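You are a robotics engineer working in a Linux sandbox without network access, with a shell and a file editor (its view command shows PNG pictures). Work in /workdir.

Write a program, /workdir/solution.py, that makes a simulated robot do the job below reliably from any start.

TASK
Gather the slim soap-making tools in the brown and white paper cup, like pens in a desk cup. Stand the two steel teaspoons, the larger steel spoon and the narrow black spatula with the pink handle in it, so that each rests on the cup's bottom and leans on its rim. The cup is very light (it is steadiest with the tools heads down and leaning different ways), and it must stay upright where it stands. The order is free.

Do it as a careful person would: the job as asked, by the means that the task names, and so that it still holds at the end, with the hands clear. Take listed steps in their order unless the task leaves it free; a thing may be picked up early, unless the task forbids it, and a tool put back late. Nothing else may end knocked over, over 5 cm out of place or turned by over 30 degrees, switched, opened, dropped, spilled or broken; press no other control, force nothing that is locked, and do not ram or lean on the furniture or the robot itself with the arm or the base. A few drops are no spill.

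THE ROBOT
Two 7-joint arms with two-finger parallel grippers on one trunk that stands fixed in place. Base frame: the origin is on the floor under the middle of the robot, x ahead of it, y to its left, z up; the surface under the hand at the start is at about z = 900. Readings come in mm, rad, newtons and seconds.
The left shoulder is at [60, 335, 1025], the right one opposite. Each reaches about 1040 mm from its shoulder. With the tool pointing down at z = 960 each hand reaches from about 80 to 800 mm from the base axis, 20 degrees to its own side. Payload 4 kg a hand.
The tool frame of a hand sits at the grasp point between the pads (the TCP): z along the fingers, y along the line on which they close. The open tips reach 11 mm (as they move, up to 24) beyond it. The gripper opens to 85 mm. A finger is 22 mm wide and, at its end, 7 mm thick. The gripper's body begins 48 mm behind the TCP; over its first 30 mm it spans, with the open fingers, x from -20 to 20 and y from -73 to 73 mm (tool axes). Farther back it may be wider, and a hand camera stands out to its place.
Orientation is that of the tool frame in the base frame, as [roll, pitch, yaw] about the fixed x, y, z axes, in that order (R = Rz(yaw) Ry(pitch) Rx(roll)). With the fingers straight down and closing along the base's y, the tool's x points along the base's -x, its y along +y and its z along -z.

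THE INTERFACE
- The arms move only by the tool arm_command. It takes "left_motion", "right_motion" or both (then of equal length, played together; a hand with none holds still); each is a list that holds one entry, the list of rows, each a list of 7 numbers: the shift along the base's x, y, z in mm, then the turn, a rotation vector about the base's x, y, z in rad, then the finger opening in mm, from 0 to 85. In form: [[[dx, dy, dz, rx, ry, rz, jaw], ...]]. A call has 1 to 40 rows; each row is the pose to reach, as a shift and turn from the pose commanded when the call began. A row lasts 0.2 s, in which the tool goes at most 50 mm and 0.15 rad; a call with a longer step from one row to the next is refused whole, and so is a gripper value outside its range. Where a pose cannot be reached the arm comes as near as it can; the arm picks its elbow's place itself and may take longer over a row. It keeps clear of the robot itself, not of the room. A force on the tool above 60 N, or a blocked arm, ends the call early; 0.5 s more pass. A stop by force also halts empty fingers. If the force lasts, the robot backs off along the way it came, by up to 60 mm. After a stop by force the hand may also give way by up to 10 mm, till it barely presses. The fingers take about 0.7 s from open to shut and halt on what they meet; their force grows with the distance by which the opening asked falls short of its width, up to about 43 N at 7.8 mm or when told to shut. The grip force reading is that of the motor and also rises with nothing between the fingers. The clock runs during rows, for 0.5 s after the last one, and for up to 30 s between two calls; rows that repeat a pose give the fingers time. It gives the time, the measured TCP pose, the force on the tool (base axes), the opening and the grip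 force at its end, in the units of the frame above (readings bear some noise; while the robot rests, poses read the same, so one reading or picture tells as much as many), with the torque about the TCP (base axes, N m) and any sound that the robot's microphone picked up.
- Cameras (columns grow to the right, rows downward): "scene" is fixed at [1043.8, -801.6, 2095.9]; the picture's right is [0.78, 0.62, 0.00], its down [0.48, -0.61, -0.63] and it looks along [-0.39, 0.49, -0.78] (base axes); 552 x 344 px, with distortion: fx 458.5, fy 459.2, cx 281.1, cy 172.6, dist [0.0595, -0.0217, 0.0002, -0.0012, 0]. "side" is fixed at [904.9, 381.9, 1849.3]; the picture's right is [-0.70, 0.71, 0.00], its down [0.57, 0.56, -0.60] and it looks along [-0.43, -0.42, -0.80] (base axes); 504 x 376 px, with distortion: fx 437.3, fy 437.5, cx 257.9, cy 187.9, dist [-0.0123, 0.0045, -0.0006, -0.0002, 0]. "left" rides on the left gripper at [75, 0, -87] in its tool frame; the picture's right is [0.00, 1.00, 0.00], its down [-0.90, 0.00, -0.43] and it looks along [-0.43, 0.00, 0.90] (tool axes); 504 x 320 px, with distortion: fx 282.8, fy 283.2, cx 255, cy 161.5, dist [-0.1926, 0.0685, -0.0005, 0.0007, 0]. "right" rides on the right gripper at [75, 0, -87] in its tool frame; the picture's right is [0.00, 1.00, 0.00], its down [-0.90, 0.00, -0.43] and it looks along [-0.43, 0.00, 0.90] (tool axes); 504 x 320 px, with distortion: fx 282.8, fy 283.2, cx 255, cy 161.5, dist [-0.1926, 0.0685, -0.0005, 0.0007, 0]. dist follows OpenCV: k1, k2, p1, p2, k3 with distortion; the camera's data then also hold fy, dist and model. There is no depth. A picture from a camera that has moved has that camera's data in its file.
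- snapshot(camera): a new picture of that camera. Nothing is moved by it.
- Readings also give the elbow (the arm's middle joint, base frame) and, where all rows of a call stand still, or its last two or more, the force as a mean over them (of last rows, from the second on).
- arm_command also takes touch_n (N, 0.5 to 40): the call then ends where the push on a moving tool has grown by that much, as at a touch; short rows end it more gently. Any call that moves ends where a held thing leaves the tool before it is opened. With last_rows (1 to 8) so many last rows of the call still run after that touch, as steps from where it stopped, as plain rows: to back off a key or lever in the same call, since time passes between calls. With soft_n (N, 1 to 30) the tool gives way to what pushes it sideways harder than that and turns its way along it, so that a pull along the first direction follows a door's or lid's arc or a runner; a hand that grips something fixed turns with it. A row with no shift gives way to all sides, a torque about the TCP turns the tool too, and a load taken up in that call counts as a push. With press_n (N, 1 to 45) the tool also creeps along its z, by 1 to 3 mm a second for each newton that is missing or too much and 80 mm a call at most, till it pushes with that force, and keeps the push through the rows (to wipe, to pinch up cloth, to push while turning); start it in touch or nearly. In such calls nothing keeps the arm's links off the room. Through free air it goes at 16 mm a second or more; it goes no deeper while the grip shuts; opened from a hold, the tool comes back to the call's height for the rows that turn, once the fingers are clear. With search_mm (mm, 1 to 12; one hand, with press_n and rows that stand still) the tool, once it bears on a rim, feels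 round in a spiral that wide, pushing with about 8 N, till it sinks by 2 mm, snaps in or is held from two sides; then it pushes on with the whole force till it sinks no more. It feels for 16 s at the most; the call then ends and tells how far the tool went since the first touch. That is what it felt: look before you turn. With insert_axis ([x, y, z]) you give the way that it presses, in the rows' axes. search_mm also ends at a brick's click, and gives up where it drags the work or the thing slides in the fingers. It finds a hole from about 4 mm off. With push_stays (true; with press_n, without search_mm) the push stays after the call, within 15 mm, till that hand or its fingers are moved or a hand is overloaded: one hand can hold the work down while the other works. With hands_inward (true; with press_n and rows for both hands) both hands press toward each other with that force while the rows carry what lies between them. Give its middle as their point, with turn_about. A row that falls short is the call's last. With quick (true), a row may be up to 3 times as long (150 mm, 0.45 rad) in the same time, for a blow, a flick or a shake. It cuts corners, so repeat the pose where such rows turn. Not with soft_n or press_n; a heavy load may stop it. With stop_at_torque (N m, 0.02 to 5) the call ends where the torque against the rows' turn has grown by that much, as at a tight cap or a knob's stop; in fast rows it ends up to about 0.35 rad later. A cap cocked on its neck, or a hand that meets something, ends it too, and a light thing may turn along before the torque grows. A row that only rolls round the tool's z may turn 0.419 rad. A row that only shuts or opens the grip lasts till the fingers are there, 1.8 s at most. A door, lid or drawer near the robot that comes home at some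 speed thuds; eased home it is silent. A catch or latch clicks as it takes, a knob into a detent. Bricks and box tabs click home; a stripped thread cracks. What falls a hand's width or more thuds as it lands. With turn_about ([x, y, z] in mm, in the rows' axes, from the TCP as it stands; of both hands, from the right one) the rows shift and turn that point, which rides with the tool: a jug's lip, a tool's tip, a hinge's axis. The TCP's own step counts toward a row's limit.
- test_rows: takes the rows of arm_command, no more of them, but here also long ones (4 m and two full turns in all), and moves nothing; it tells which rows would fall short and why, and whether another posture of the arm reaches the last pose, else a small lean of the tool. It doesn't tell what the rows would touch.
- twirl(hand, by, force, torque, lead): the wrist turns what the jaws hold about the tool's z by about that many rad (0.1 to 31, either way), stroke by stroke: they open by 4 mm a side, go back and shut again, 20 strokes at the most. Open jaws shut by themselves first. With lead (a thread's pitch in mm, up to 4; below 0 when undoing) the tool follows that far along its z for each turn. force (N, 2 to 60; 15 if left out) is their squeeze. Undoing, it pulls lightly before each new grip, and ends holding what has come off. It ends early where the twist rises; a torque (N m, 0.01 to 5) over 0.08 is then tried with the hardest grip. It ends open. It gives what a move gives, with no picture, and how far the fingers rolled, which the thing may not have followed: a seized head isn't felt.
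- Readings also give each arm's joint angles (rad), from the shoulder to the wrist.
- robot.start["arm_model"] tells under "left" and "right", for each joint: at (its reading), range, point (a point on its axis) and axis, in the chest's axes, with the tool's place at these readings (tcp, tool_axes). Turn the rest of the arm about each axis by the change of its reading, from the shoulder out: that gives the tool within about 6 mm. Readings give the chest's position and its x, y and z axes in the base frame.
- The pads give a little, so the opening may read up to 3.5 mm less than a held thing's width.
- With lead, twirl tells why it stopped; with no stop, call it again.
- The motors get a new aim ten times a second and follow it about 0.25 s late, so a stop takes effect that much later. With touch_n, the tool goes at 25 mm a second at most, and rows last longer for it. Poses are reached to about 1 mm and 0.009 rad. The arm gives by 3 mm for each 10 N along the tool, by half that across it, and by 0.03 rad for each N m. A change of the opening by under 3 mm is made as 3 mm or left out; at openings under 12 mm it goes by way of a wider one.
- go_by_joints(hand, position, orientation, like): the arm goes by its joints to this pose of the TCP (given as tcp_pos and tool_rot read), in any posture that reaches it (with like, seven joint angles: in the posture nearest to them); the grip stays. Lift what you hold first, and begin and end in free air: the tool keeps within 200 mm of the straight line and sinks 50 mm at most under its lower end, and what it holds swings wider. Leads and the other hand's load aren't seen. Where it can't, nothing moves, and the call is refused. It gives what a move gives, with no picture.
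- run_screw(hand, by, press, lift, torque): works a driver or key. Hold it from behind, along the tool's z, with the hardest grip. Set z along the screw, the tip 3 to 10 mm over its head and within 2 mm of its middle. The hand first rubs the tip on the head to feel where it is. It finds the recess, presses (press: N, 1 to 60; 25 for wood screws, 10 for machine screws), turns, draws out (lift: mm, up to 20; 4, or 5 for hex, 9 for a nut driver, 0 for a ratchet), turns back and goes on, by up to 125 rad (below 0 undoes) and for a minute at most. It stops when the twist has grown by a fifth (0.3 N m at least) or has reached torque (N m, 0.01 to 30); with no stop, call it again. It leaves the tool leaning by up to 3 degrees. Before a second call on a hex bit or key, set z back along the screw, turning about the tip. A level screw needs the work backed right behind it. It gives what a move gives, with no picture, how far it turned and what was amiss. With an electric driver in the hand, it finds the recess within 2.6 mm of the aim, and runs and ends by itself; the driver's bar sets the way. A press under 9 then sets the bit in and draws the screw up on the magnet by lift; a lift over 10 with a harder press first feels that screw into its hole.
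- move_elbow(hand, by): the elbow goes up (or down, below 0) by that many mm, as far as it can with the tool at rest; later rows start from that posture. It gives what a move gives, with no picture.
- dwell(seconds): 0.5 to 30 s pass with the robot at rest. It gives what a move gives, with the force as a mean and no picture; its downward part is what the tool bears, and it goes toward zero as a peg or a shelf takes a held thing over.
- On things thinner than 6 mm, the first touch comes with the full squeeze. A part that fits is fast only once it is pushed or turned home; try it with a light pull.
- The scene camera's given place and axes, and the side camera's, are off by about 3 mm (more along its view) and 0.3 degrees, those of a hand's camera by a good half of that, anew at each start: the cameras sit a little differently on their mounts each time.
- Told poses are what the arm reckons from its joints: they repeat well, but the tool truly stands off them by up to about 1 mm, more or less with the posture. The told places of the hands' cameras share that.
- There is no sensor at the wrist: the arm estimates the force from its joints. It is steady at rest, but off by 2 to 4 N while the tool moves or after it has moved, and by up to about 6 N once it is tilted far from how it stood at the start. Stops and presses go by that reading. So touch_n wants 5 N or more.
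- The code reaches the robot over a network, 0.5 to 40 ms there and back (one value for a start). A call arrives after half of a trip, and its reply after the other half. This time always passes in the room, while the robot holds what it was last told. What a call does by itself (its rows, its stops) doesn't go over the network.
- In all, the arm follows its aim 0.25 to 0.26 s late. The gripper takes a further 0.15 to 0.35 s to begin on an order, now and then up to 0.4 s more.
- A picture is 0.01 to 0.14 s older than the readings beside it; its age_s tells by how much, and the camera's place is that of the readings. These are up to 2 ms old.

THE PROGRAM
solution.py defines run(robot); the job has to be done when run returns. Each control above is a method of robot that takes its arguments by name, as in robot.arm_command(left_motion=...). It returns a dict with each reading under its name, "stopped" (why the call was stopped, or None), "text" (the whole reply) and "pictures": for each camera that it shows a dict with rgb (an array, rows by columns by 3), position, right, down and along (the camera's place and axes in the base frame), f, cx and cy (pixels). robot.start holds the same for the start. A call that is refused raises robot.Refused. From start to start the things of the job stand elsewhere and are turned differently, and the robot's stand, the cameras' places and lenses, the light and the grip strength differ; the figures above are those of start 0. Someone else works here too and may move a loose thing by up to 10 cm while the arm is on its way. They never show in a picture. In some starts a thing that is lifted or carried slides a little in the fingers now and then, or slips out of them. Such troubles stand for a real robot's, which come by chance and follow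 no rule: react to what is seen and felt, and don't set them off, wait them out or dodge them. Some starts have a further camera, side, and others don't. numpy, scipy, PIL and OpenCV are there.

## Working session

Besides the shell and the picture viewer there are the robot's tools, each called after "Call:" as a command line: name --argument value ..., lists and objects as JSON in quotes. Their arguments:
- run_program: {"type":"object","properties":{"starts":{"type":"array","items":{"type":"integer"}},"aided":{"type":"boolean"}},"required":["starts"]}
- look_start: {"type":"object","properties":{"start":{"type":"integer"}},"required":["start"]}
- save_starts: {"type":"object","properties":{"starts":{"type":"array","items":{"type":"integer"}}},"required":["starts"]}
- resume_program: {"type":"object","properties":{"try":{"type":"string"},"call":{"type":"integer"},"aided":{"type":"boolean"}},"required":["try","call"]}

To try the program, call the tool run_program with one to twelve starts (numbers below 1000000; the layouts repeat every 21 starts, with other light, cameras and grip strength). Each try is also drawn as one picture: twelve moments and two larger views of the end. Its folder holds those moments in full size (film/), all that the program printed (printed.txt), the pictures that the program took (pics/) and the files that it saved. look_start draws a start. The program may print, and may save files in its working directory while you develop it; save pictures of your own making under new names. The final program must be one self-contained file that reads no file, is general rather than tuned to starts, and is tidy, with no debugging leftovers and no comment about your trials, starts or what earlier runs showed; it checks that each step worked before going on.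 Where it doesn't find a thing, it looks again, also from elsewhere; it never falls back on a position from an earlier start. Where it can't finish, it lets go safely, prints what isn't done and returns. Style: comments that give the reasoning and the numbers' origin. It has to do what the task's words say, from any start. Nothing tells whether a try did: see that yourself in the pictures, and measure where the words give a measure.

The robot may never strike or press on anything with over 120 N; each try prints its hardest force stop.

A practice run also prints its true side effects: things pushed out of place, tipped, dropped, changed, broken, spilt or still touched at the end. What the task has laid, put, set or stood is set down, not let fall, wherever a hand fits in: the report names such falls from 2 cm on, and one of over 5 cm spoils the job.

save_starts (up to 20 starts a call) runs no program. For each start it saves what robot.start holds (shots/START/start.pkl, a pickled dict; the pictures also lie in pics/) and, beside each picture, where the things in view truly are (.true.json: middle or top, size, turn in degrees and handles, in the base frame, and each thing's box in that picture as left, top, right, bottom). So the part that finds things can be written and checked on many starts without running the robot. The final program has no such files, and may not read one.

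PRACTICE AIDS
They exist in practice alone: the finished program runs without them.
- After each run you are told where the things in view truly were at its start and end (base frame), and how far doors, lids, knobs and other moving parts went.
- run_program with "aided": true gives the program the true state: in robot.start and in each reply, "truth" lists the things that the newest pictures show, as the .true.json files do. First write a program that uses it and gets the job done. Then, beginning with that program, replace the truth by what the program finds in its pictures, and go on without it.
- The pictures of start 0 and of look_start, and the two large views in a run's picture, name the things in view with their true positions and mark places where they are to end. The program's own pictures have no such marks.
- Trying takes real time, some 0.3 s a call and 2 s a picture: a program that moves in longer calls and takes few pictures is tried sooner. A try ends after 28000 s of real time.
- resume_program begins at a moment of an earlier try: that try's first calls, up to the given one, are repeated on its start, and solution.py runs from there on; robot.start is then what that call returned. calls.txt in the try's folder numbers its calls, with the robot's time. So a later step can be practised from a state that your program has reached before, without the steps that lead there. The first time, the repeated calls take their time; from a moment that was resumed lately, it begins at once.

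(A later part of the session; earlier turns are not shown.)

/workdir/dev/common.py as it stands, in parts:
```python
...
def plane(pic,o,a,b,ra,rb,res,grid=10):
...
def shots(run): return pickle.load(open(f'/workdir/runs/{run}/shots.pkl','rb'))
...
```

Call:
run_program --starts '[1,2,3,7,10,14]' --aided true

```text
start 1: the program ran to its end; ended at 107 s after 74 calls; force stops 0; side effects: none; picture: runs/008_start1/film.png
truly, at the start (base frame, mm): mica spoon middle [517.0, 379.0, 907.0], turned -85.0 degrees; used cup top [646.0, 147.0, 905.0], turned -11.0 degrees; teaspoon middle [417.0, 54.0, 907.0], turned 20.0 degrees; spoon middle [633.0, -13.0, 909.0], turned 31.0 degrees; silicone spatula middle [885.0, -26.0, 904.0], turned -13.0 degrees; used paper cup middle [646.0, 147.0, 956.0], turned -11.0 degrees; digital scale tare button middle [644.0, 430.0, 919.0], slid to -0.0 (shut 0.0, open 2.0)
truly, at the end (base frame, mm): mica spoon middle [517.0, 380.0, 907.0], turned -85.0 degrees; teaspoon middle [417.0, 54.0, 907.0], turned 19.0 degrees; spoon middle [633.0, -14.0, 909.0], turned 31.0 degrees; silicone spatula middle [885.0, -26.0, 904.0], turned -13.0 degrees; used paper cup middle [646.0, 147.0, 956.0], turned -11.0 degrees; nozzle cap middle [654.0, -582.0, 1061.0], turned -70.0 degrees; digital scale tare button middle [644.0, 430.0, 919.0], slid to -0.0 (shut 0.0, open 2.0); titanium dioxide bottle middle [654.0, -582.0, 975.0], turned -70.0 degrees; digital scale middle [730.0, 485.0, 909.0], turned -90.0 degrees
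truly, parts that move: digital scale tare button slides from 0 (shut) to 2 (open) mm: -0 at the start, -0 to -0 on the way, -0 at the end; timer dial turns from 0 (shut) to 355 (open) degrees: 0 at the start, 0 to 0 on the way, 0 at the end
 inhand [22. -1. 36.] tilt 0 yaw -85.0 open 8.0 34.7
     z30 t 17.2 inhand [23. -0. 36.] tilt 0 yaw -85.0 open 8.0 34.8
     z100 t 18.9 inhand [23. -0. 36.] tilt 0 yaw -85.0 open 8.0 35.2
     z170 t 20.4 inhand [23. -0. 36.] tilt 0 yaw -85.0 open 8.0 34.7
     z170 t 21.1 inhand [23. -0. 37.] tilt 0 yaw -85.0 open 8.0 34.7
     z170 t 21.9 inhand [24. -0. 36.] tilt 0 yaw -85.0 open 8.0 34.8
     z100 t 23.5 inhand [23. -1. 36.] tilt 0 yaw -85.0 open 8.0 34.2
     z170 t 25.2 inhand [23. -0. 36.] tilt 0 yaw -85.0 open 8.0 34.7
     z100 t 26.7 inhand [23. -0. 36.] tilt 0 yaw -85.0 open 8.0 34.3
     z30 t 28.2 inhand [23. -0. 36.] tilt 0 yaw -85.0 open 8.0 35.0
     z2 t 29.2 inhand [23. -1. 36.] tilt 0 yaw -85.0 open 8.0 35.0
     released t 32.8 inhand [-62.  -0. 183.] tilt 0 yaw -85.0 open 26.0 0.1
== teaspoon tau 30
     shut t 50.6 inhand [23.  0. 37.] tilt 0 yaw 19.0 open 8.0 35.1
     z30 t 51.7 inhand [23. -0. 37.] tilt 0 yaw 19.0 open 8.0 34.6
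     z100 t 53.2 inhand [23.  0. 37.] tilt 0 yaw 19.0 open 8.0 34.8
     z170 t 54.7 inhand [23. -0. 37.] tilt 0 yaw 19.0 open 8.0 35.3
     z170 t 55.5 inhand [23. -0. 37.] tilt 0 yaw 19.0 open 8.0 34.9
     z170 t 56.2 inhand [23. -0. 37.] tilt 0 yaw 19.0 open 8.0 34.5
     z100 t 57.7 inhand [23.  0. 37.] tilt 0 yaw 19.0 open 8.0 34.5
     z170 t 59.2 inhand [23.  0. 37.] tilt 0 yaw 19.0 open 8.0 34.8
     z100 t 60.7 inhand [23.  0. 37.] tilt 0 yaw 19.0 open 8.0 34.2
     z30 t 62.2 inhand [23. -0. 37.] tilt 0 yaw 19.0 open 8.0 34.7
     z2 t 63.2 inhand [23. -0. 37.] tilt 0 yaw 19.0 open 8.0 34.3
     released t 66.0 inhand [-61.   1. 185.] tilt 0 yaw 19.0 open 26.0 0.1
== spoon tau 30
     shut t 84.0 inhand [33.  0. 40.] tilt 0 yaw 31.0 open 10.7 35.0
     z30 t 85.9 inhand [33. -1. 40.] tilt 0 yaw 31.0 open 10.7 35.3
     z100 t 87.4 inhand [33. -1. 41.] tilt 0 yaw 31.0 open 10.7 34.4
     z170 t 89.0 inhand [33.  0. 40.] tilt 0 yaw 31.0 open 10.7 35.1
     z170 t 89.7 inhand [33.  0. 40.] tilt 0 yaw 31.0 open 10.7 34.9
     z170 t 90.4 inhand [33.  0. 40.] tilt 0 yaw 31.0 open 10.7 34.5
     z100 t 92.0 inhand [33.  0. 40.] tilt 0 yaw 31.0 open 10.7 34.8
     z170 t 93.6 inhand [33. -1. 40.] tilt 0 yaw 31.0 open 10.7 35.5
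     z100 t 95.1 inhand [33. -0. 40.] tilt 0 yaw 31.0 open 10.7 35.1
     z30 t 96.6 inhand [33. -1. 40.] tilt 0 yaw 31.0 open 10.7 34.8
     z2 t 97.7 inhand [32. -0. 40.] tilt 0 yaw 31.0 open 10.7 34.3
     released t 100.3 inhand [-53.   1. 188.] tilt 4 yaw 31.0 open 25.6 0.1

start 2: the program ran to its end; ended at 130 s after 96 calls; force stops 0; side effects: none; picture: runs/008_start2/film.png
truly, at the start (base frame, mm): mica spoon middle [490.0, 205.0, 907.0], turned -55.0 degrees; used cup top [751.0, 51.0, 905.0], turned 125.0 degrees; teaspoon middle [538.0, -66.0, 907.0], turned 138.0 degrees; spoon middle [516.0, -242.0, 909.0], turned 99.0 degrees; silicone spatula middle [683.0, -236.0, 904.0], turned 153.0 degrees; used paper cup middle [751.0, 51.0, 956.0], turned 125.0 degrees
truly, at the end (base frame, mm): mica spoon middle [490.0, 205.0, 907.0], turned -55.0 degrees; used cup top [751.0, 51.0, 905.0], turned 125.0 degrees; teaspoon middle [540.0, -65.0, 907.0], turned 138.0 degrees; spoon middle [516.0, -242.0, 909.0], turned 99.0 degrees; silicone spatula middle [684.0, -237.0, 904.0], turned 153.0 degrees; used paper cup middle [751.0, 51.0, 956.0], turned 125.0 degrees; nozzle cap middle [704.0, -632.0, 1061.0], turned -70.0 degrees; titanium dioxide bottle middle [704.0, -632.0, 975.0], turned -70.0 degrees
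 7.7 32.0
     z30 t 49.6 inhand [24.  0. 15.] tilt 0 yaw 137.0 open 7.7 32.4
     z100 t 51.1 inhand [24.  0. 15.] tilt 0 yaw 137.0 open 7.7 31.9
     z170 t 52.6 inhand [24.  0. 15.] tilt 0 yaw 137.0 open 7.7 32.4
     z170 t 53.3 inhand [24.  0. 16.] tilt 0 yaw 137.0 open 7.7 31.9
     z170 t 54.0 inhand [24.  0. 15.] tilt 0 yaw 137.0 open 7.7 32.1
     z100 t 56.3 inhand [23. -0. 15.] tilt 0 yaw 137.0 open 7.7 31.7
     z170 t 57.8 inhand [24.  0. 16.] tilt 0 yaw 137.0 open 7.7 31.7
     z100 t 59.3 inhand [24.  0. 15.] tilt 0 yaw 137.0 open 7.7 31.7
     z30 t 60.8 inhand [24. -0. 15.] tilt 0 yaw 137.0 open 7.7 31.8
     z2 t 61.7 inhand [24.  0. 15.] tilt 0 yaw 137.0 open 7.7 31.5
     released t 65.3 inhand [ 53.   1. 183.] tilt 18 yaw 138.0 open 26.4 0.0
== spoon tau 30
     shut t 79.0 inhand [33.  0. 40.] tilt 0 yaw 99.0 open 10.9 31.6
     z30 t 80.1 inhand [33.  0. 39.] tilt 0 yaw 99.0 open 10.9 31.8
     z100 t 81.7 inhand [34.  0. 40.] tilt 0 yaw 99.0 open 10.9 31.8
     z170 t 83.3 inhand [33. -0. 40.] tilt 0 yaw 99.0 open 10.9 31.4
     z170 t 84.0 inhand [33.  0. 40.] tilt 0 yaw 99.0 open 10.9 31.2
     z170 t 84.7 inhand [33.  0. 40.] tilt 0 yaw 99.0 open 10.9 31.9
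     z100 t 86.2 inhand [34.  0. 40.] tilt 0 yaw 99.0 open 10.9 31.8
     z170 t 87.7 inhand [34. -0. 40.] tilt 0 yaw 99.0 open 10.9 31.9
     z100 t 89.2 inhand [33.  0. 40.] tilt 0 yaw 99.0 open 10.9 32.0
     z30 t 90.8 inhand [33.  0. 40.] tilt 0 yaw 99.0 open 10.9 31.9
     z2 t 91.7 inhand [33.  0. 40.] tilt 0 yaw 99.0 open 10.9 31.5
     released t 94.7 inhand [-52.   0. 188.] tilt 0 yaw 99.0 open 25.6 0.0
== silicone spatula tau 30
     shut t 110.0 inhand [30.  1. 44.] tilt 0 yaw 153.0 open 14.4 31.9
     z30 t 111.1 inhand [30.  0. 45.] tilt 0 yaw 153.0 open 14.4 31.9
     z100 t 112.6 inhand [30.  1. 44.] tilt 0 yaw 153.0 open 14.4 31.8
     z170 t 114.1 inhand [30.  0. 44.] tilt 0 yaw 153.0 open 14.4 31.4
     z170 t 114.8 inhand [31.  1. 44.] tilt 0 yaw 153.0 open 14.4 31.9
     z170 t 115.5 inhand [31.  1. 44.] tilt 0 yaw 153.0 open 14.4 31.9
     z100 t 117.0 inhand [30.  1. 44.] tilt 0 yaw 153.0 open 14.4 31.6
     z170 t 118.5 inhand [30.  1. 44.] tilt 0 yaw 153.0 open 14.4 31.7
     z100 t 120.0 inhand [30.  1. 45.] tilt 0 yaw 153.0 open 14.4 32.1
     z30 t 121.5 inhand [31.  0. 44.] tilt 0 yaw 153.0 open 14.4 31.6
     z2 t 122.5 inhand [31.  1. 44.] tilt 0 yaw 153.0 open 14.4 31.7
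     released t 125.3 inhand [-53.   0. 192.] tilt 0 yaw 153.0 open 26.4 0.1

start 3: the program ran to its end; ended at 125 s after 89 calls; force stops 0; side effects: none; picture: runs/008_start3/film.png
truly, at the start (base frame, mm): mica spoon middle [669.0, -6.0, 907.0], turned -7.0 degrees; used cup top [886.0, 0.0, 905.0], turned -123.0 degrees; teaspoon middle [629.0, 86.0, 907.0], turned -16.0 degrees; spoon middle [606.0, -186.0, 909.0], turned -173.0 degrees; silicone spatula middle [610.0, -323.0, 904.0], turned 149.0 degrees; used paper cup middle [886.0, 0.0, 956.0], turned -123.0 degrees
truly, at the end (base frame, mm): mica spoon middle [670.0, -5.0, 907.0], turned -7.0 degrees; used cup top [886.0, 0.0, 905.0], turned -123.0 degrees; teaspoon middle [605.0, 84.0, 907.0], turned -21.0 degrees; spoon middle [606.0, -187.0, 909.0], turned -173.0 degrees; silicone spatula middle [610.0, -323.0, 904.0], turned 149.0 degrees; used paper cup middle [886.0, 0.0, 956.0], turned -123.0 degrees; nozzle cap middle [754.0, -582.0, 1061.0], turned -70.0 degrees
-7.0 open 8.3 26.1
     z2 t 30.2 inhand [24. -0. 37.] tilt 0 yaw -7.0 open 8.3 25.9
     released t 33.1 inhand [-60.  -0. 184.] tilt 0 yaw -7.0 open 25.9 0.0
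== teaspoon tau 30
     shut t 51.2 inhand [23.  0. 36.] tilt 0 yaw -17.0 open 8.3 25.5
     z30 t 52.3 inhand [23.  0. 37.] tilt 0 yaw -17.0 open 8.3 25.9
     z100 t 53.9 inhand [24. -0. 37.] tilt 0 yaw -17.0 open 8.3 25.4
stopped stopped in row 5 (left hand): the held thing left the tool; the commanded pose is now the measured one
left err 3.4 0.005 [ 0.16  0.32 -0.42  1.48  0.32  0.87 -0.39] t 55.3 F [1.7, -0.6, -1.7] open 0.0 19.4
     z170 t 55.3 inhand [-80.   8. 170.] tilt 12 yaw -21.0 open 0.0 19.4
     released t 57.4 inhand [-81.   7. 173.] tilt 13 yaw -21.0 open 25.9 0.0
== spoon tau 0
     shut t 74.0 inhand [36.  0. 16.] tilt 0 yaw -173.0 open 10.9 25.9
     z30 t 75.1 inhand [36. -0. 17.] tilt 0 yaw -173.0 open 10.9 26.3
     z100 t 76.6 inhand [35. -0. 16.] tilt 0 yaw -173.0 open 10.9 25.9
     z170 t 78.2 inhand [36. -0. 16.] tilt 0 yaw -173.0 open 10.9 25.9
     z170 t 78.9 inhand [36. -0. 16.] tilt 0 yaw -173.0 open 10.9 25.8
     z170 t 79.6 inhand [36. -0. 16.] tilt 0 yaw -173.0 open 10.9 26.1
     z100 t 81.1 inhand [35.  0. 17.] tilt 0 yaw -173.0 open 10.9 25.6
     z170 t 82.6 inhand [36. -0. 16.] tilt 0 yaw -173.0 open 10.9 26.0
     z100 t 84.1 inhand [36. -1. 16.] tilt 0 yaw -173.0 open 10.9 25.7
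     z30 t 85.8 inhand [35. -0. 17.] tilt 0 yaw -173.0 open 10.9 25.9
     z2 t 86.7 inhand [36. -1. 16.] tilt 0 yaw -173.0 open 10.9 25.3
     released t 89.6 inhand [ 36.  -2. 185.] tilt 0 yaw -173.0 open 25.9 0.1
== silicone spatula tau 30
     shut t 104.6 inhand [30.  0. 43.] tilt 0 yaw 149.0 open 14.4 26.7
     z30 t 105.9 inhand [29.  0. 42.] tilt 0 yaw 148.0 open 14.4 25.2
     z100 t 107.4 inhand [29.  0. 43.] tilt 0 yaw 148.0 open 14.4 25.6
     z170 t 108.9 inhand [29. -0. 43.] tilt 0 yaw 148.0 open 14.4 25.8
     z170 t 109.6 inhand [29. -1. 43.] tilt 0 yaw 148.0 open 14.4 25.9
     z170 t 110.3 inhand [29. -1. 43.] tilt 0 yaw 148.0 open 14.4 25.6
     z100 t 111.9 inhand [30.  0. 43.] tilt 0 yaw 148.0 open 14.4 25.8
     z170 t 113.4 inhand [30.  0. 43.] tilt 0 yaw 148.0 open 14.4 26.3
     z100 t 114.9 inhand [29.  0. 43.] tilt 0 yaw 148.0 open 14.4 26.0
     z30 t 116.4 inhand [30. -0. 43.] tilt 0 yaw 149.0 open 14.4 26.0
     z2 t 117.3 inhand [30. -0. 43.] tilt 0 yaw 149.0 open 14.4 25.3
     released t 120.2 inhand [-54.   1. 192.] tilt 0 yaw 149.0 open 26.4 0.0

start 7: the program ran to its end; ended at 117 s after 88 calls; force stops 0; side effects: none; picture: runs/008_start7/film.png
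truly, at the start (base frame, mm): mica spoon middle [387.0, 193.0, 907.0], turned -160.0 degrees; used cup top [750.0, -26.0, 905.0], turned 177.0 degrees; teaspoon middle [641.0, 115.0, 907.0], turned -51.0 degrees; spoon middle [522.0, -41.0, 909.0], turned 40.0 degrees; silicone spatula middle [414.0, -420.0, 904.0], turned -128.0 degrees; used paper cup middle [750.0, -26.0, 956.0], turned 177.0 degrees
truly, at the end (base frame, mm): mica spoon middle [405.0, 199.0, 907.0], turned -160.0 degrees; used cup top [750.0, -26.0, 905.0], turned 177.0 degrees; teaspoon middle [641.0, 115.0, 907.0], turned -51.0 degrees; spoon middle [522.0, -41.0, 909.0], turned 40.0 degrees; silicone spatula middle [414.0, -421.0, 904.0], turned -128.0 degrees; used paper cup middle [750.0, -26.0, 956.0], turned 177.0 degrees; nozzle cap middle [654.0, -632.0, 1061.0], turned -70.0 degrees; titanium dioxide bottle middle [654.0, -632.0, 975.0], turned -70.0 degrees; digital scale middle [730.0, 435.0, 909.0], turned -90.0 degrees
0
     z30 t 31.4 inhand [23. -1. 36.] tilt 0 yaw -51.0 open 8.2 32.5
     z100 t 32.9 inhand [23.  0. 36.] tilt 0 yaw -51.0 open 8.2 33.4
     z170 t 34.4 inhand [24. -1. 36.] tilt 0 yaw -51.0 open 8.2 33.1
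     z170 t 35.1 inhand [24. -0. 36.] tilt 0 yaw -51.0 open 8.2 33.1
     z170 t 35.8 inhand [24. -0. 36.] tilt 0 yaw -51.0 open 8.2 33.6
     z100 t 37.3 inhand [23.  0. 36.] tilt 0 yaw -51.0 open 8.2 32.5
     z170 t 38.8 inhand [23. -1. 36.] tilt 0 yaw -51.0 open 8.2 33.0
     z100 t 40.3 inhand [23. -1. 36.] tilt 0 yaw -51.0 open 8.2 32.8
     z30 t 41.8 inhand [23. -0. 36.] tilt 0 yaw -51.0 open 8.2 32.9
     z2 t 42.7 inhand [23. -0. 36.] tilt 3 yaw -51.0 open 8.2 32.8
     released t 45.7 inhand [-62.  -0. 184.] tilt 5 yaw -51.0 open 25.8 0.1
== spoon tau 30
     shut t 61.0 inhand [33.  0. 41.] tilt 0 yaw 40.0 open 10.9 33.0
     z30 t 62.2 inhand [33. -0. 41.] tilt 0 yaw 40.0 open 10.9 32.9
     z100 t 63.7 inhand [34. -0. 40.] tilt 0 yaw 40.0 open 10.9 32.5
     z170 t 65.2 inhand [33. -0. 40.] tilt 0 yaw 40.0 open 10.9 32.8
     z170 t 65.9 inhand [33.  0. 41.] tilt 0 yaw 40.0 open 10.9 32.4
     z170 t 66.6 inhand [33.  0. 40.] tilt 0 yaw 40.0 open 10.9 32.7
     z100 t 68.1 inhand [33.  1. 41.] tilt 0 yaw 40.0 open 10.9 33.3
     z170 t 69.6 inhand [33.  0. 40.] tilt 0 yaw 40.0 open 10.9 32.7
     z100 t 71.2 inhand [33. -0. 40.] tilt 0 yaw 40.0 open 10.9 32.9
     z30 t 72.8 inhand [33.  0. 40.] tilt 0 yaw 40.0 open 10.9 32.4
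     z2 t 73.7 inhand [33.  0. 40.] tilt 0 yaw 40.0 open 10.9 33.1
     released t 76.5 inhand [-52.  -0. 187.] tilt 0 yaw 40.0 open 25.5 0.0
== silicone spatula tau 30
     shut t 96.6 inhand [29.  1. 45.] tilt 1 yaw -129.0 open 14.3 32.5
     z30 t 97.7 inhand [29.  0. 44.] tilt 1 yaw -129.0 open 14.3 32.4
     z100 t 99.2 inhand [29.  1. 44.] tilt 1 yaw -129.0 open 14.3 33.0
     z170 t 100.7 inhand [29.  1. 45.] tilt 1 yaw -129.0 open 14.3 33.0
     z170 t 101.5 inhand [29.  0. 45.] tilt 1 yaw -129.0 open 14.3 31.9
     z170 t 102.2 inhand [29.  0. 45.] tilt 1 yaw -129.0 open 14.3 32.7
     z100 t 103.7 inhand [29.  1. 45.] tilt 1 yaw -129.0 open 14.3 33.3
     z170 t 105.2 inhand [29.  0. 45.] tilt 1 yaw -128.0 open 14.3 32.3
     z100 t 106.7 inhand [28.  0. 45.] tilt 1 yaw -128.0 open 14.3 33.2
     z30 t 108.2 inhand [27.  1. 47.] tilt 4 yaw -128.0 open 14.3 32.9
     z2 t 109.1 inhand [28. -0. 46.] tilt 1 yaw -128.0 open 14.3 32.9
     released t 111.7 inhand [-57.  -0. 190.] tilt 0 yaw -128.0 open 25.8 0.0

start 10: the program ran to its end; ended at 126 s after 97 calls; force stops 0; side effects: none; picture: runs/008_start10/film.png
truly, at the start (base frame, mm): mica spoon middle [452.0, 221.0, 907.0], turned 148.0 degrees; used cup top [540.0, -69.0, 905.0], turned 81.0 degrees; teaspoon middle [430.0, 42.0, 907.0], turned 102.0 degrees; spoon middle [445.0, -357.0, 909.0], turned 148.0 degrees; silicone spatula middle [616.0, -171.0, 904.0], turned -170.0 degrees; used paper cup middle [540.0, -69.0, 956.0], turned 81.0 degrees
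truly, at the end (base frame, mm): mica spoon middle [452.0, 221.0, 907.0], turned 148.0 degrees; used cup top [540.0, -69.0, 905.0], turned 81.0 degrees; teaspoon middle [430.0, 42.0, 907.0], turned 101.0 degrees; spoon middle [445.0, -358.0, 909.0], turned 148.0 degrees; silicone spatula middle [616.0, -171.0, 904.0], turned -170.0 degrees; used paper cup middle [540.0, -69.0, 956.0], turned 81.0 degrees; titanium dioxide bottle middle [654.0, -582.0, 975.0], turned -70.0 degrees; digital scale middle [730.0, 485.0, 909.0], turned -90.0 degrees
truly, parts that move: digital scale tare button slides from 0 (shut) to 2 (open) mm: -0 at the start, -0 to -0 on the way, -0 at the end
.0 inhand [25.  0. 31.] tilt 0 yaw 101.0 open 8.0 40.7
     z100 t 51.5 inhand [25.  1. 30.] tilt 0 yaw 101.0 open 8.0 40.4
     z170 t 53.0 inhand [25.  0. 30.] tilt 0 yaw 101.0 open 8.0 40.9
     z170 t 53.8 inhand [25.  0. 31.] tilt 0 yaw 101.0 open 8.0 40.3
     z170 t 54.5 inhand [25.  0. 31.] tilt 0 yaw 101.0 open 8.0 40.6
     z100 t 56.0 inhand [25.  0. 30.] tilt 0 yaw 101.0 open 8.0 40.1
     z170 t 57.5 inhand [25.  0. 31.] tilt 0 yaw 101.0 open 8.0 41.0
     z100 t 59.0 inhand [25.  0. 31.] tilt 0 yaw 101.0 open 8.0 40.8
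     z30 t 60.5 inhand [25.  0. 31.] tilt 0 yaw 101.0 open 8.0 40.9
     z2 t 61.5 inhand [25.  0. 31.] tilt 0 yaw 101.0 open 8.0 40.1
     released t 64.3 inhand [-34.  -1. 191.] tilt 0 yaw 101.0 open 26.0 0.1
== spoon tau 20
     shut t 74.9 inhand [35. -0. 32.] tilt 0 yaw 148.0 open 10.8 40.7
     z30 t 76.0 inhand [35. -0. 33.] tilt 0 yaw 148.0 open 10.8 41.1
     z100 t 77.6 inhand [35. -1. 32.] tilt 0 yaw 148.0 open 10.8 40.4
     z170 t 79.1 inhand [34. -0. 32.] tilt 0 yaw 148.0 open 10.8 40.5
     z170 t 79.8 inhand [34. -0. 32.] tilt 0 yaw 148.0 open 10.8 40.9
     z170 t 80.5 inhand [34. -0. 32.] tilt 0 yaw 148.0 open 10.8 41.2
     z100 t 82.0 inhand [35.  0. 33.] tilt 0 yaw 148.0 open 10.8 41.0
     z170 t 83.5 inhand [35. -0. 32.] tilt 0 yaw 148.0 open 10.8 40.6
     z100 t 85.0 inhand [34. -0. 32.] tilt 0 yaw 148.0 open 10.8 41.1
     z30 t 86.6 inhand [35. -0. 32.] tilt 0 yaw 148.0 open 10.8 40.9
     z2 t 87.5 inhand [35. -1. 32.] tilt 0 yaw 148.0 open 10.8 41.0
     released t 90.5 inhand [-23.  -0. 192.] tilt 0 yaw 148.0 open 26.5 0.0
== silicone spatula tau 30
     shut t 103.7 inhand [29.  0. 44.] tilt 1 yaw -170.0 open 14.4 40.3
     z30 t 104.8 inhand [30. -0. 44.] tilt 1 yaw -170.0 open 14.4 40.4
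     z100 t 106.3 inhand [29.  0. 44.] tilt 1 yaw -170.0 open 14.4 40.3
     z170 t 107.8 inhand [30. -0. 44.] tilt 1 yaw -170.0 open 14.4 40.8
     z170 t 108.5 inhand [29.  1. 44.] tilt 1 yaw -170.0 open 14.4 40.6
     z170 t 109.2 inhand [30.  1. 44.] tilt 1 yaw -170.0 open 14.4 40.6
     z100 t 110.8 inhand [29.  1. 44.] tilt 0 yaw -170.0 open 14.4 41.0
     z170 t 112.4 inhand [30. -0. 44.] tilt 0 yaw -170.0 open 14.4 40.6
     z100 t 113.9 inhand [30.  0. 44.] tilt 0 yaw -170.0 open 14.4 41.1
     z30 t 115.6 inhand [30.  0. 44.] tilt 0 yaw -170.0 open 14.4 40.6
     z2 t 116.5 inhand [30.  1. 44.] tilt 0 yaw -170.0 open 14.4 40.3
     released t 119.7 inhand [-56.  -0. 192.] tilt 0 yaw -170.0 open 26.0 0.1

start 14: the program ran to its end; ended at 132 s after 95 calls; force stops 0; side effects: none; picture: runs/008_start14/film.png
truly, at the start (base frame, mm): mica spoon middle [509.0, 224.0, 907.0], turned 83.0 degrees; used cup top [791.0, 127.0, 905.0], turned -161.0 degrees; teaspoon middle [399.0, 178.0, 907.0], turned 107.0 degrees; spoon middle [389.0, -125.0, 909.0], turned -96.0 degrees; silicone spatula middle [655.0, -173.0, 904.0], turned -136.0 degrees; used paper cup middle [791.0, 127.0, 956.0], turned -161.0 degrees
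truly, at the end (base frame, mm): mica spoon middle [509.0, 223.0, 907.0], turned 83.0 degrees; used cup top [791.0, 127.0, 905.0], turned -161.0 degrees; teaspoon middle [399.0, 177.0, 907.0], turned 107.0 degrees; spoon middle [451.0, -204.0, 909.0], turned -76.0 degrees; silicone spatula middle [654.0, -174.0, 904.0], turned -136.0 degrees; used paper cup middle [791.0, 127.0, 956.0], turned -161.0 degrees; nozzle cap middle [654.0, -582.0, 1061.0], turned -70.0 degrees; digital scale tare button middle [644.0, 430.0, 919.0], slid to -0.0 (shut 0.0, open 2.0); titanium dioxide bottle middle [654.0, -582.0, 975.0], turned -70.0 degrees; digital scale middle [730.0, 485.0, 909.0], turned -90.0 degrees
truly, parts that move: digital scale tare button slides from 0 (shut) to 2 (open) mm: -0 at the start, -0 to -0 on the way, -0 at the end
 yaw 83.0 open 8.2 28.2
     z100 t 30.9 inhand [21. -0. 37.] tilt 4 yaw 83.0 open 8.2 29.0
     z30 t 32.5 inhand [22.  0. 37.] tilt 4 yaw 83.0 open 8.2 29.0
     z2 t 33.4 inhand [22.  0. 37.] tilt 4 yaw 83.0 open 8.2 28.9
     released t 36.3 inhand [-62.   1. 184.] tilt 5 yaw 83.0 open 26.1 0.1
== teaspoon tau 30
     shut t 48.7 inhand [23. -0. 36.] tilt 0 yaw 107.0 open 8.2 28.4
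     z30 t 49.9 inhand [22.  0. 36.] tilt 0 yaw 107.0 open 8.2 29.1
     z100 t 51.4 inhand [22. -0. 36.] tilt 0 yaw 107.0 open 8.2 29.0
     z170 t 53.0 inhand [23. -0. 36.] tilt 0 yaw 107.0 open 8.2 28.8
     z170 t 53.7 inhand [23.  0. 36.] tilt 0 yaw 107.0 open 8.2 29.1
     z170 t 54.5 inhand [23.  0. 36.] tilt 0 yaw 107.0 open 8.2 28.1
     z100 t 56.0 inhand [22.  0. 36.] tilt 0 yaw 107.0 open 8.2 29.0
     z170 t 57.5 inhand [22. -0. 36.] tilt 0 yaw 107.0 open 8.2 29.3
     z100 t 59.1 inhand [23.  0. 37.] tilt 0 yaw 107.0 open 8.2 28.8
     z30 t 60.6 inhand [22. -0. 36.] tilt 0 yaw 107.0 open 8.2 28.5
     z2 t 61.5 inhand [23.  0. 36.] tilt 0 yaw 107.0 open 8.2 28.4
     released t 64.5 inhand [-62.  -0. 184.] tilt 0 yaw 107.0 open 26.1 0.2
== spoon tau 30
  MOVED spoon [ 389. -125.  909.] [ 407. -175.  909.] -95.0 at above40 tcp [394.3 -77.4 966.7] t 80.4
== spoon tau 30
  MOVED spoon [ 407. -175.  909.] [ 420. -214.  909.] -93.0 at above170 tcp [ 422.4 -165.9 1097.1] t 83.1
     shut t 88.8 inhand [32. -0. 40.] tilt 18 yaw -91.0 open 10.9 29.0
     z30 t 90.0 inhand [34. -4. 38.] tilt 90 yaw -84.0 open 2.7 23.8
     released t 92.9 inhand [-61. -30. 182.] tilt 17 yaw -76.0 open 26.1 0.1
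== silicone spatula tau 30
     shut t 109.3 inhand [29. -0. 44.] tilt 0 yaw -136.0 open 14.4 28.9
     z30 t 110.5 inhand [29.  0. 43.] tilt 0 yaw -136.0 open 14.4 29.6
     z100 t 112.0 inhand [29.  0. 44.] tilt 0 yaw -136.0 open 14.4 28.5
     z170 t 113.5 inhand [29.  0. 43.] tilt 0 yaw -136.0 open 14.4 28.5
     z170 t 114.3 inhand [29.  0. 44.] tilt 0 yaw -136.0 open 14.4 29.0
     z170 t 115.0 inhand [29.  0. 44.] tilt 0 yaw -136.0 open 14.4 28.4
     z100 t 116.5 inhand [27. -0. 45.] tilt 2 yaw -136.0 open 14.0 28.6
     z170 t 118.1 inhand [27. -0. 45.] tilt 2 yaw -136.0 open 14.0 28.4
     z100 t 119.6 inhand [27. -0. 45.] tilt 2 yaw -136.0 open 14.0 28.9
     z30 t 121.2 inhand [27. -0. 45.] tilt 2 yaw -136.0 open 14.0 28.9
     z2 t 122.2 inhand [28. -0. 44.] tilt 1 yaw -136.0 open 14.0 28.9
     released t 125.2 inhand [-57.  -0. 190.] tilt 0 yaw -136.0 open 26.1 0.0
```

```bash
cd /workdir/dev; head -8 ../runs/008_start7/printed.txt | cut -c1-150; head -9 ../runs/008_start14/printed.txt| cut -c1-150; grep -h MOVED ../runs/008_*/printed.txt | wc -l; python3 -c "
from common import *
S=shots('004_start0'); Z=[0,0,1]
ims=[plane(S[0]['pic'],[520,120,1130],[1,0,0],Z,(-120,70),(-30,200),.4),plane(S[2]['pic'],[520,120,1130],[1,0,0],Z,(-90,90),(-30,200),.4),plane(S[2]['pic'],[520,109,1130],[1,0,0],Z,(-45,45),(-35,80),.2)]
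cv2.imwrite('m2.png',np.clip(np.hstack(ims)[:,:,::-1].astype(float)**.7*5.5,0,255))
"
```

```text
== mica spoon tau 30
     shut t 13.1 inhand [23.  0. 36.] tilt 0 yaw -161.0 open 8.2 33.1
     z30 t 14.4 inhand [23.  0. 36.] tilt 0 yaw -161.0 open 8.2 33.0
stopped stopped in row 4 (left hand): the held thing left the tool; the commanded pose is now the measured one
left err 16.5 0.005 [-0.38  0.74 -1.    1.35  0.19  1.67  2.2 ] t 15.5 F [-1.9, 0.2, 0.6] open 0.0 24.4
[]
     z100 t 15.5 inhand [-34.  -0. 100.] tilt 13 yaw -160.0 open 0.0 24.4
     released t 18.1 inhand [-76.   0. 175.] tilt 13 yaw -160.0 open 25.8 0.0
== mica spoon tau 30
     shut t 20.5 inhand [23.  0. 36.] tilt 0 yaw 83.0 open 8.2 28.5
     z30 t 21.7 inhand [23.  0. 36.] tilt 0 yaw 83.0 open 8.2 28.2
     z100 t 23.3 inhand [23.  0. 37.] tilt 0 yaw 83.0 open 8.2 28.7
     z170 t 24.9 inhand [22.  0. 37.] tilt 0 yaw 83.0 open 8.2 28.4
     z170 t 25.6 inhand [22.  0. 36.] tilt 0 yaw 83.0 open 8.2 29.0
     z170 t 26.3 inhand [22.  0. 36.] tilt 0 yaw 83.0 open 8.2 29.0
     z100 t 27.9 inhand [21. -0. 38.] tilt 4 yaw 83.0 open 8.2 28.8
     z170 t 29.4 inhand [22. -1. 37.] tilt 4 yaw 83.0 open 8.2 28.2
2[ WARN:0@0.111] global loadsave.cpp:1063 imwrite_ Unsupported depth image for selected encoder is fallbacked to CV_8U.
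```

View /workdir/dev/m2.png

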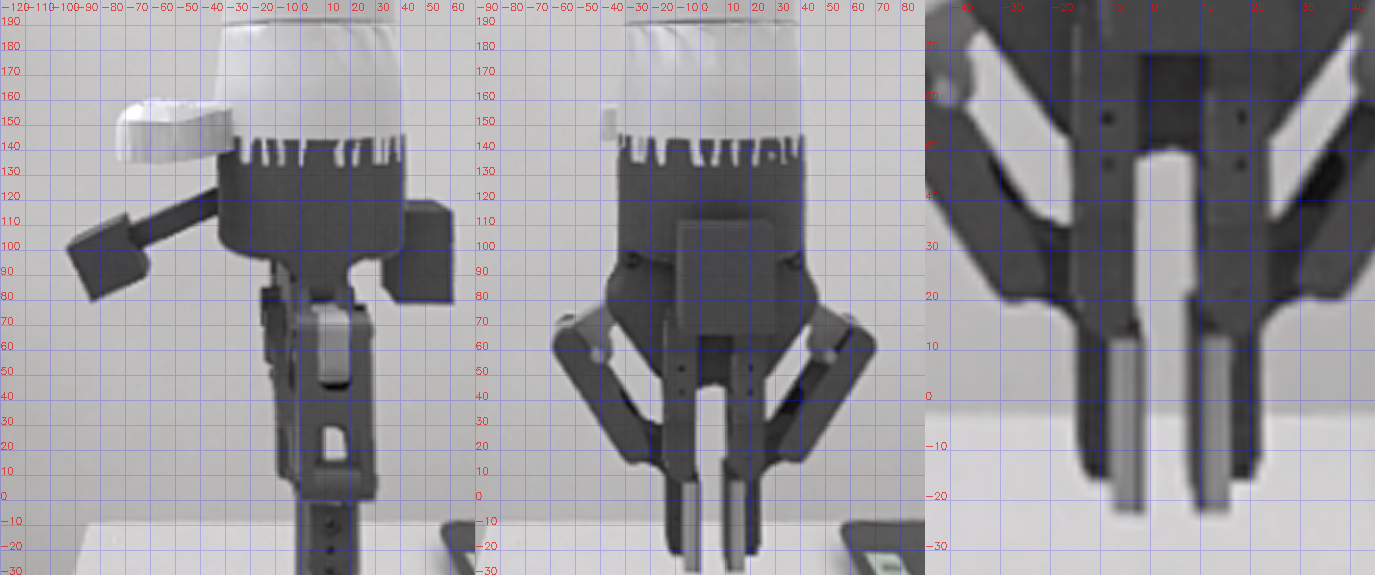

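```bash
cd /workdir/dev; cat > geo0.py <<'E'
import numpy as np
from scipy.spatial.transform import Rotation as Rot
from scipy.spatial import cKDTree
SP_X=np.array([-70,-55,-45,-30,-15,0,15,22,28]); SP_Z=np.array([1.5,1,2,5,8.2,11,13.2,13,11.])
def spoon_pts(k):
    xs=np.arange(-68,27,3.); z=np.interp(xs,SP_X,SP_Z); P=[np.c_[xs,np.full_like(xs,y),z] for y in(-3,3)]
    for rho,n in((1,32),(.8,24),(.55,16),(.25,6)):
        a=np.arange(n)*2*np.pi/n
        P.append(np.c_[48+21*rho*np.cos(a),13.5*rho*np.sin(a),np.full(n,1+8.5*rho**2.5)])
    return np.vstack(P)*k,1.2*k
def spat_pts():
    g=np.array([[x,y,2.5] for x in np.arange(115,47,-4.5) for y in np.linspace(-14.5,14.5,7)])
    xs=np.arange(-115,50,4.); w=np.interp(xs,[-115,50],[5,2.5])
    return np.vstack([g]+[np.c_[xs,s*w,np.full_like(xs,z)] for s in(-1,1) for z in(2.5,5.5)]),2.5
PTS={'tea':spoon_pts(1),'spoon':spoon_pts(1.35),'spat':spat_pts()}
def box(x,y,z,step):
    ax=[np.linspace(a,b,max(2,int((b-a)/step)+2)) for a,b in(x,y,z)]
    G=np.stack(np.meshgrid(*ax,indexing='ij'),-1); m=np.ones(G.shape[:3],bool); m[1:-1,1:-1,1:-1]=False
    return G[m]
def hand_pts(op):
    g=op/2; P=[box((-11,11),(g,g+6.5),(17,24),6),box((-11,11),(g,g+14),(-15,17),8),box((-19,19),(g,g+15),(-50,-13),10)]
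    for t in np.linspace(0,1,8): P.append(box((-14,14),(g+17+t*28,g+30+t*29),(-20-t*42-6,-20-t*42),10))
    P=np.vstack(P); P=np.vstack([P,P*[1,-1,1]])
    return np.vstack([P,box((-19,19),(-42,42),(-95,-48),12),box((-38,38),(-38,38),(-200,-92),16),box((64,100),(-20,20),(-118,-82),12),box((-55,-28),(-18,18),(-120,-78),12)])
def cup_dist(P):
    r=np.hypot(P[...,0],P[...,1]); z=P[...,2]
    zc=np.clip(z,0,112); d=np.hypot(np.maximum(np.abs(r-(29.8+zc*12.4/112))-.7,0),z-zc)
    return np.minimum(d,np.hypot(r-43.3,z-110.3)-1.7)
def frame(a,b):
    a=a/np.linalg.norm(a); b=b-a*(a@b); b/=np.linalg.norm(b); return np.array([a,b,np.cross(a,b)]).T
def dirv(az): return np.array([np.cos(np.radians(az)),np.sin(np.radians(az)),0])
def place(kind,foot,phi,psi,gap,lift):
    k={'tea':1,'spoon':1.35}.get(kind); back=np.cos(np.radians(phi-psi))<0
    F=np.array([foot[0],foot[1],5+lift]); Q=np.array([0,0,111])+dirv(phi)*(41.5-gap-(4 if k==1 else 6)*abs(np.sin(np.radians(phi-psi))))
    tip=np.array([70*k,0,10*k]) if k else np.array([117.5,0,2.5])
    al=tip[0]-np.linalg.norm(Q-F)
    c=np.array([al,0,(np.interp(al/k,SP_X,SP_Z)+(1 if back else -1))*k if k else (8 if back else 0)])
    R=frame(Q-F,dirv(psi))@frame(c-tip,np.array([0,0,-1.])).T
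    p=F-R@tip; P,r=PTS[kind]; p[2]+=5+lift-((P@R.T)[:,2].min()+p[2]-r)
    return p,R
def grasp(along,tau):
    t=np.radians(tau); z=np.array([np.sin(t),0,-np.cos(t)]); x=np.array([np.cos(t),0,np.sin(t)])
    return np.array([along,0,.8])-24*z+11*x*np.sign(tau+.01),np.array([x,np.cross(z,x),z]).T
E
cat > opt.py <<'E'
from geo0 import *
import sys
from scipy.optimize import minimize
np.set_printoptions(precision=1,suppress=True,linewidth=200)
K=['tea','tea','spoon','spat']; AL=[-38,-38,-50,-50]; W=[8.4,8.4,11,14.4]; M=[21,21,45,30]; COM=[[12,0,7],[12,0,7],[16,0,9],[10,0,4]]
H=[hand_pts(w+6) for w in W]; H=[h[h[:,2]>-100] for h in H]
tau_tea=float(sys.argv[1]); dpsi=float(sys.argv[2])
def ev(v,show=False):
    v=v.reshape(4,4); old=[]; cl=[]; mom=np.zeros(2); m=10; pen=0
    for i,k in enumerate(K):
        f,phi,psi=v[i,:2],v[i,2]*2,v[i,3]*2
        P,r=PTS[k]; p,R=place(k,f,phi,psi,7 if i<2 else 3,2); Q=P@R.T+p
        gp,gR=grasp(AL[i],tau_tea if i<2 else 35); Hh=H[i]@(R@gR).T+p+R@gp
        c=[cup_dist(Q[Q[:,2]<60]).min()-r+1,cup_dist(Hh[H[i][:,2]<10]).min(),cup_dist(Hh[H[i][:,2]>=10]).min()+2,9,9]
        if old:
            S=(Q[None]+np.array([0,5,10,16,24,32,42,55,70,85,100])[:,None,None]*[0,0,1]).reshape(-1,3)
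            c[3]=min(t.query(S,distance_upper_bound=20)[0].min()-r-ro for t,ro in old); c[4]=min(t.query(Hh,distance_upper_bound=20)[0].min()-ro-2 for t,ro in old)
        p,R=place(k,f,phi,psi,0,0); old.append((cKDTree(P@R.T+p),r)); mom+=M[i]*(p+R@COM[i])[:2]; m+=M[i]
        cl+=c; lean=np.degrees(np.arccos(-R[2,0])); off=(phi-psi+90)%180-90
        d=(41.5*dirv(phi)[:2]-f); slip=abs((np.degrees(np.arctan2(d[1],d[0]))-phi+180)%360-180)
        pen+=max(0,abs(psi)-dpsi)*.3+max(0,abs(off)-25)*.1+max(0,np.linalg.norm(mom/m)-17)*.5+max(0,slip-15)*.1+max(0,f@dirv(phi)[:2]-13)*.5
        if show: print(k,'foot',f,'phi %.0f psi %.0f lean %.0f tilt %.0f'%(phi,psi,lean,np.degrees(np.arccos(-(R@gR)[2,2]))),'clear',np.minimum(c,20),'com',mom/m)
    cl=np.minimum(cl,12); return np.log(np.exp(-cl).sum())+pen
best=[]
for v0 in([5,14,17,7, 5,-14,-17,-7, -8,6,78,-5, -16,-9,-70,5],[8,12,20,7, 2,-12,-15,-7, -6,0,85,0, -18,0,-75,0],[12,0,0,0, 2,-10,-25,-10, -6,5,70,-10, -18,-5,-80,0]):
    v=np.array(v0,float); fb=ev(v); rng=np.random.default_rng(0)
    for it in range(2200):
        w=v+rng.normal(size=16)*(rng.random(16)<.25)*3*(1-it/2400); f=ev(w)
        if f<fb: v,fb=w,f
    print('score',round(-fb,2)); ev(v,True)
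E
(python3 opt.py 25 15 > o1.txt &  python3 opt.py 30 35 > o2.txt; wait); cat o1.txt; echo; cat o2.txt
```

```text
score -2.46
tea foot [ 5.  10.6] phi 25 psi 15 lean 13 tilt 52 clear [7.3 6.1 3.3 9.  9. ] com [14.   9.2]
tea foot [-3.6 -9.9] phi -30 psi -13 lean 16 tilt 49 clear [7.9 4.7 2.8 3.1 8.7] com [14.4 -0.5]
spoon foot [-6.8  6. ] phi 160 psi -8 lean 17 tilt 72 clear [ 4.3 20.  18.9  3.7 20. ] com [-3.8  4.8]
spat foot [-9.6 -9. ] phi -148 psi 15 lean 11 tilt 66 clear [ 3.3 20.  20.  -2.4  9.8] com [-10.  -1.]
score -2.74
tea foot [8.  9.2] phi 10 psi 3 lean 13 tilt 52 clear [7.4 6.  3.7 9.  9. ] com [16.1  5.5]
tea foot [-6. -8.] phi -27 psi -10 lean 18 tilt 47 clear [9.4 4.6 3.1 4.  4.8] com [15.2 -1.9]
spoon foot [-11.   -3.9] phi 177 psi -11 lean 16 tilt 71 clear [ 3.2 20.  19.5  3.7 20. ] com [-4.8 -1.2]
spat foot [-12.9  -2.4] phi -146 psi 11 lean 12 tilt 65 clear [ 4.7 20.  20.  -2.7  2.1] com [-10.4  -5.9]
score -2.43
tea foot [8.3 0.8] phi 5 psi 7 lean 13 tilt 52 clear [10.8  4.8  4.4  9.   9. ] com [16.4  1.6]
tea foot [ 0.1 -5. ] phi -33 psi -15 lean 15 tilt 50 clear [11.5  3.   2.5  1.   5.8] com [16.4 -4.4]
spoon foot [-1.8 -1.4] phi 155 psi -14 lean 21 tilt 75 clear [10.4 20.  15.8  1.1 20. ] com [-1.6  2.5]
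spat foot [-9.1 -6. ] phi -155 psi 1 lean 12 tilt 66 clear [ 3.3 20.  20.  -2.3 12.4] com [-8.5 -2. ]

score -2.25
tea foot [7.7 6.2] phi 21 psi 21 lean 13 tilt 47 clear [9.5 8.1 4.5 9.  9. ] com [15.5  7. ]
tea foot [ -1.  -10.9] phi -34 psi -24 lean 15 tilt 45 clear [ 7.5 10.6  3.4  3.3  8.2] com [15.6 -2.5]
spoon foot [-4.5  9. ] phi 152 psi -22 lean 18 tilt 73 clear [ 4.1 20.  18.2  4.  20. ] com [-2.4  5.4]
spat foot [-8.6 -9.4] phi -148 psi 19 lean 12 tilt 67 clear [ 4.  20.  20.  -2.2 14.7] com [-8.9 -0.6]
score -2.57
tea foot [ 5.5 11.5] phi 24 psi 33 lean 13 tilt 49 clear [8.  4.  3.2 9.  9. ] com [14.4  9.1]
tea foot [  6.  -12.3] phi -30 psi -19 lean 12 tilt 48 clear [5.9 9.6 3.3 2.4 8.2] com [16.7 -1.1]
spoon foot [ 4.2 -4.5] phi 184 psi -13 lean 23 tilt 78 clear [ 8.1 20.  14.3  2.4 20. ] com [-1.4 -2.6]
spat foot [-7.8 -5.5] phi -140 psi 19 lean 13 tilt 67 clear [ 5.  20.  20.  -2.5 -0.1] com [-7.2 -7.6]
score -2.39
tea foot [10.1 -2. ] phi 13 psi 13 lean 13 tilt 47 clear [9.3 7.5 4.4 9.  9. ] com [16.8  2.5]
tea foot [-3.  -9.4] phi -39 psi -33 lean 16 tilt 45 clear [8.8 9.3 4.1 4.8 5.8] com [15.6 -5.4]
spoon foot [-4.   1.7] phi 148 psi -32 lean 20 tilt 75 clear [ 9.6 20.  17.2  4.5 20. ] com [-2.   3.6]
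spat foot [-9.2 -4.5] phi -159 psi 0 lean 13 tilt 67 clear [ 4.4 20.  20.  -2.4 14.2] com [-9.2 -0.5]
```

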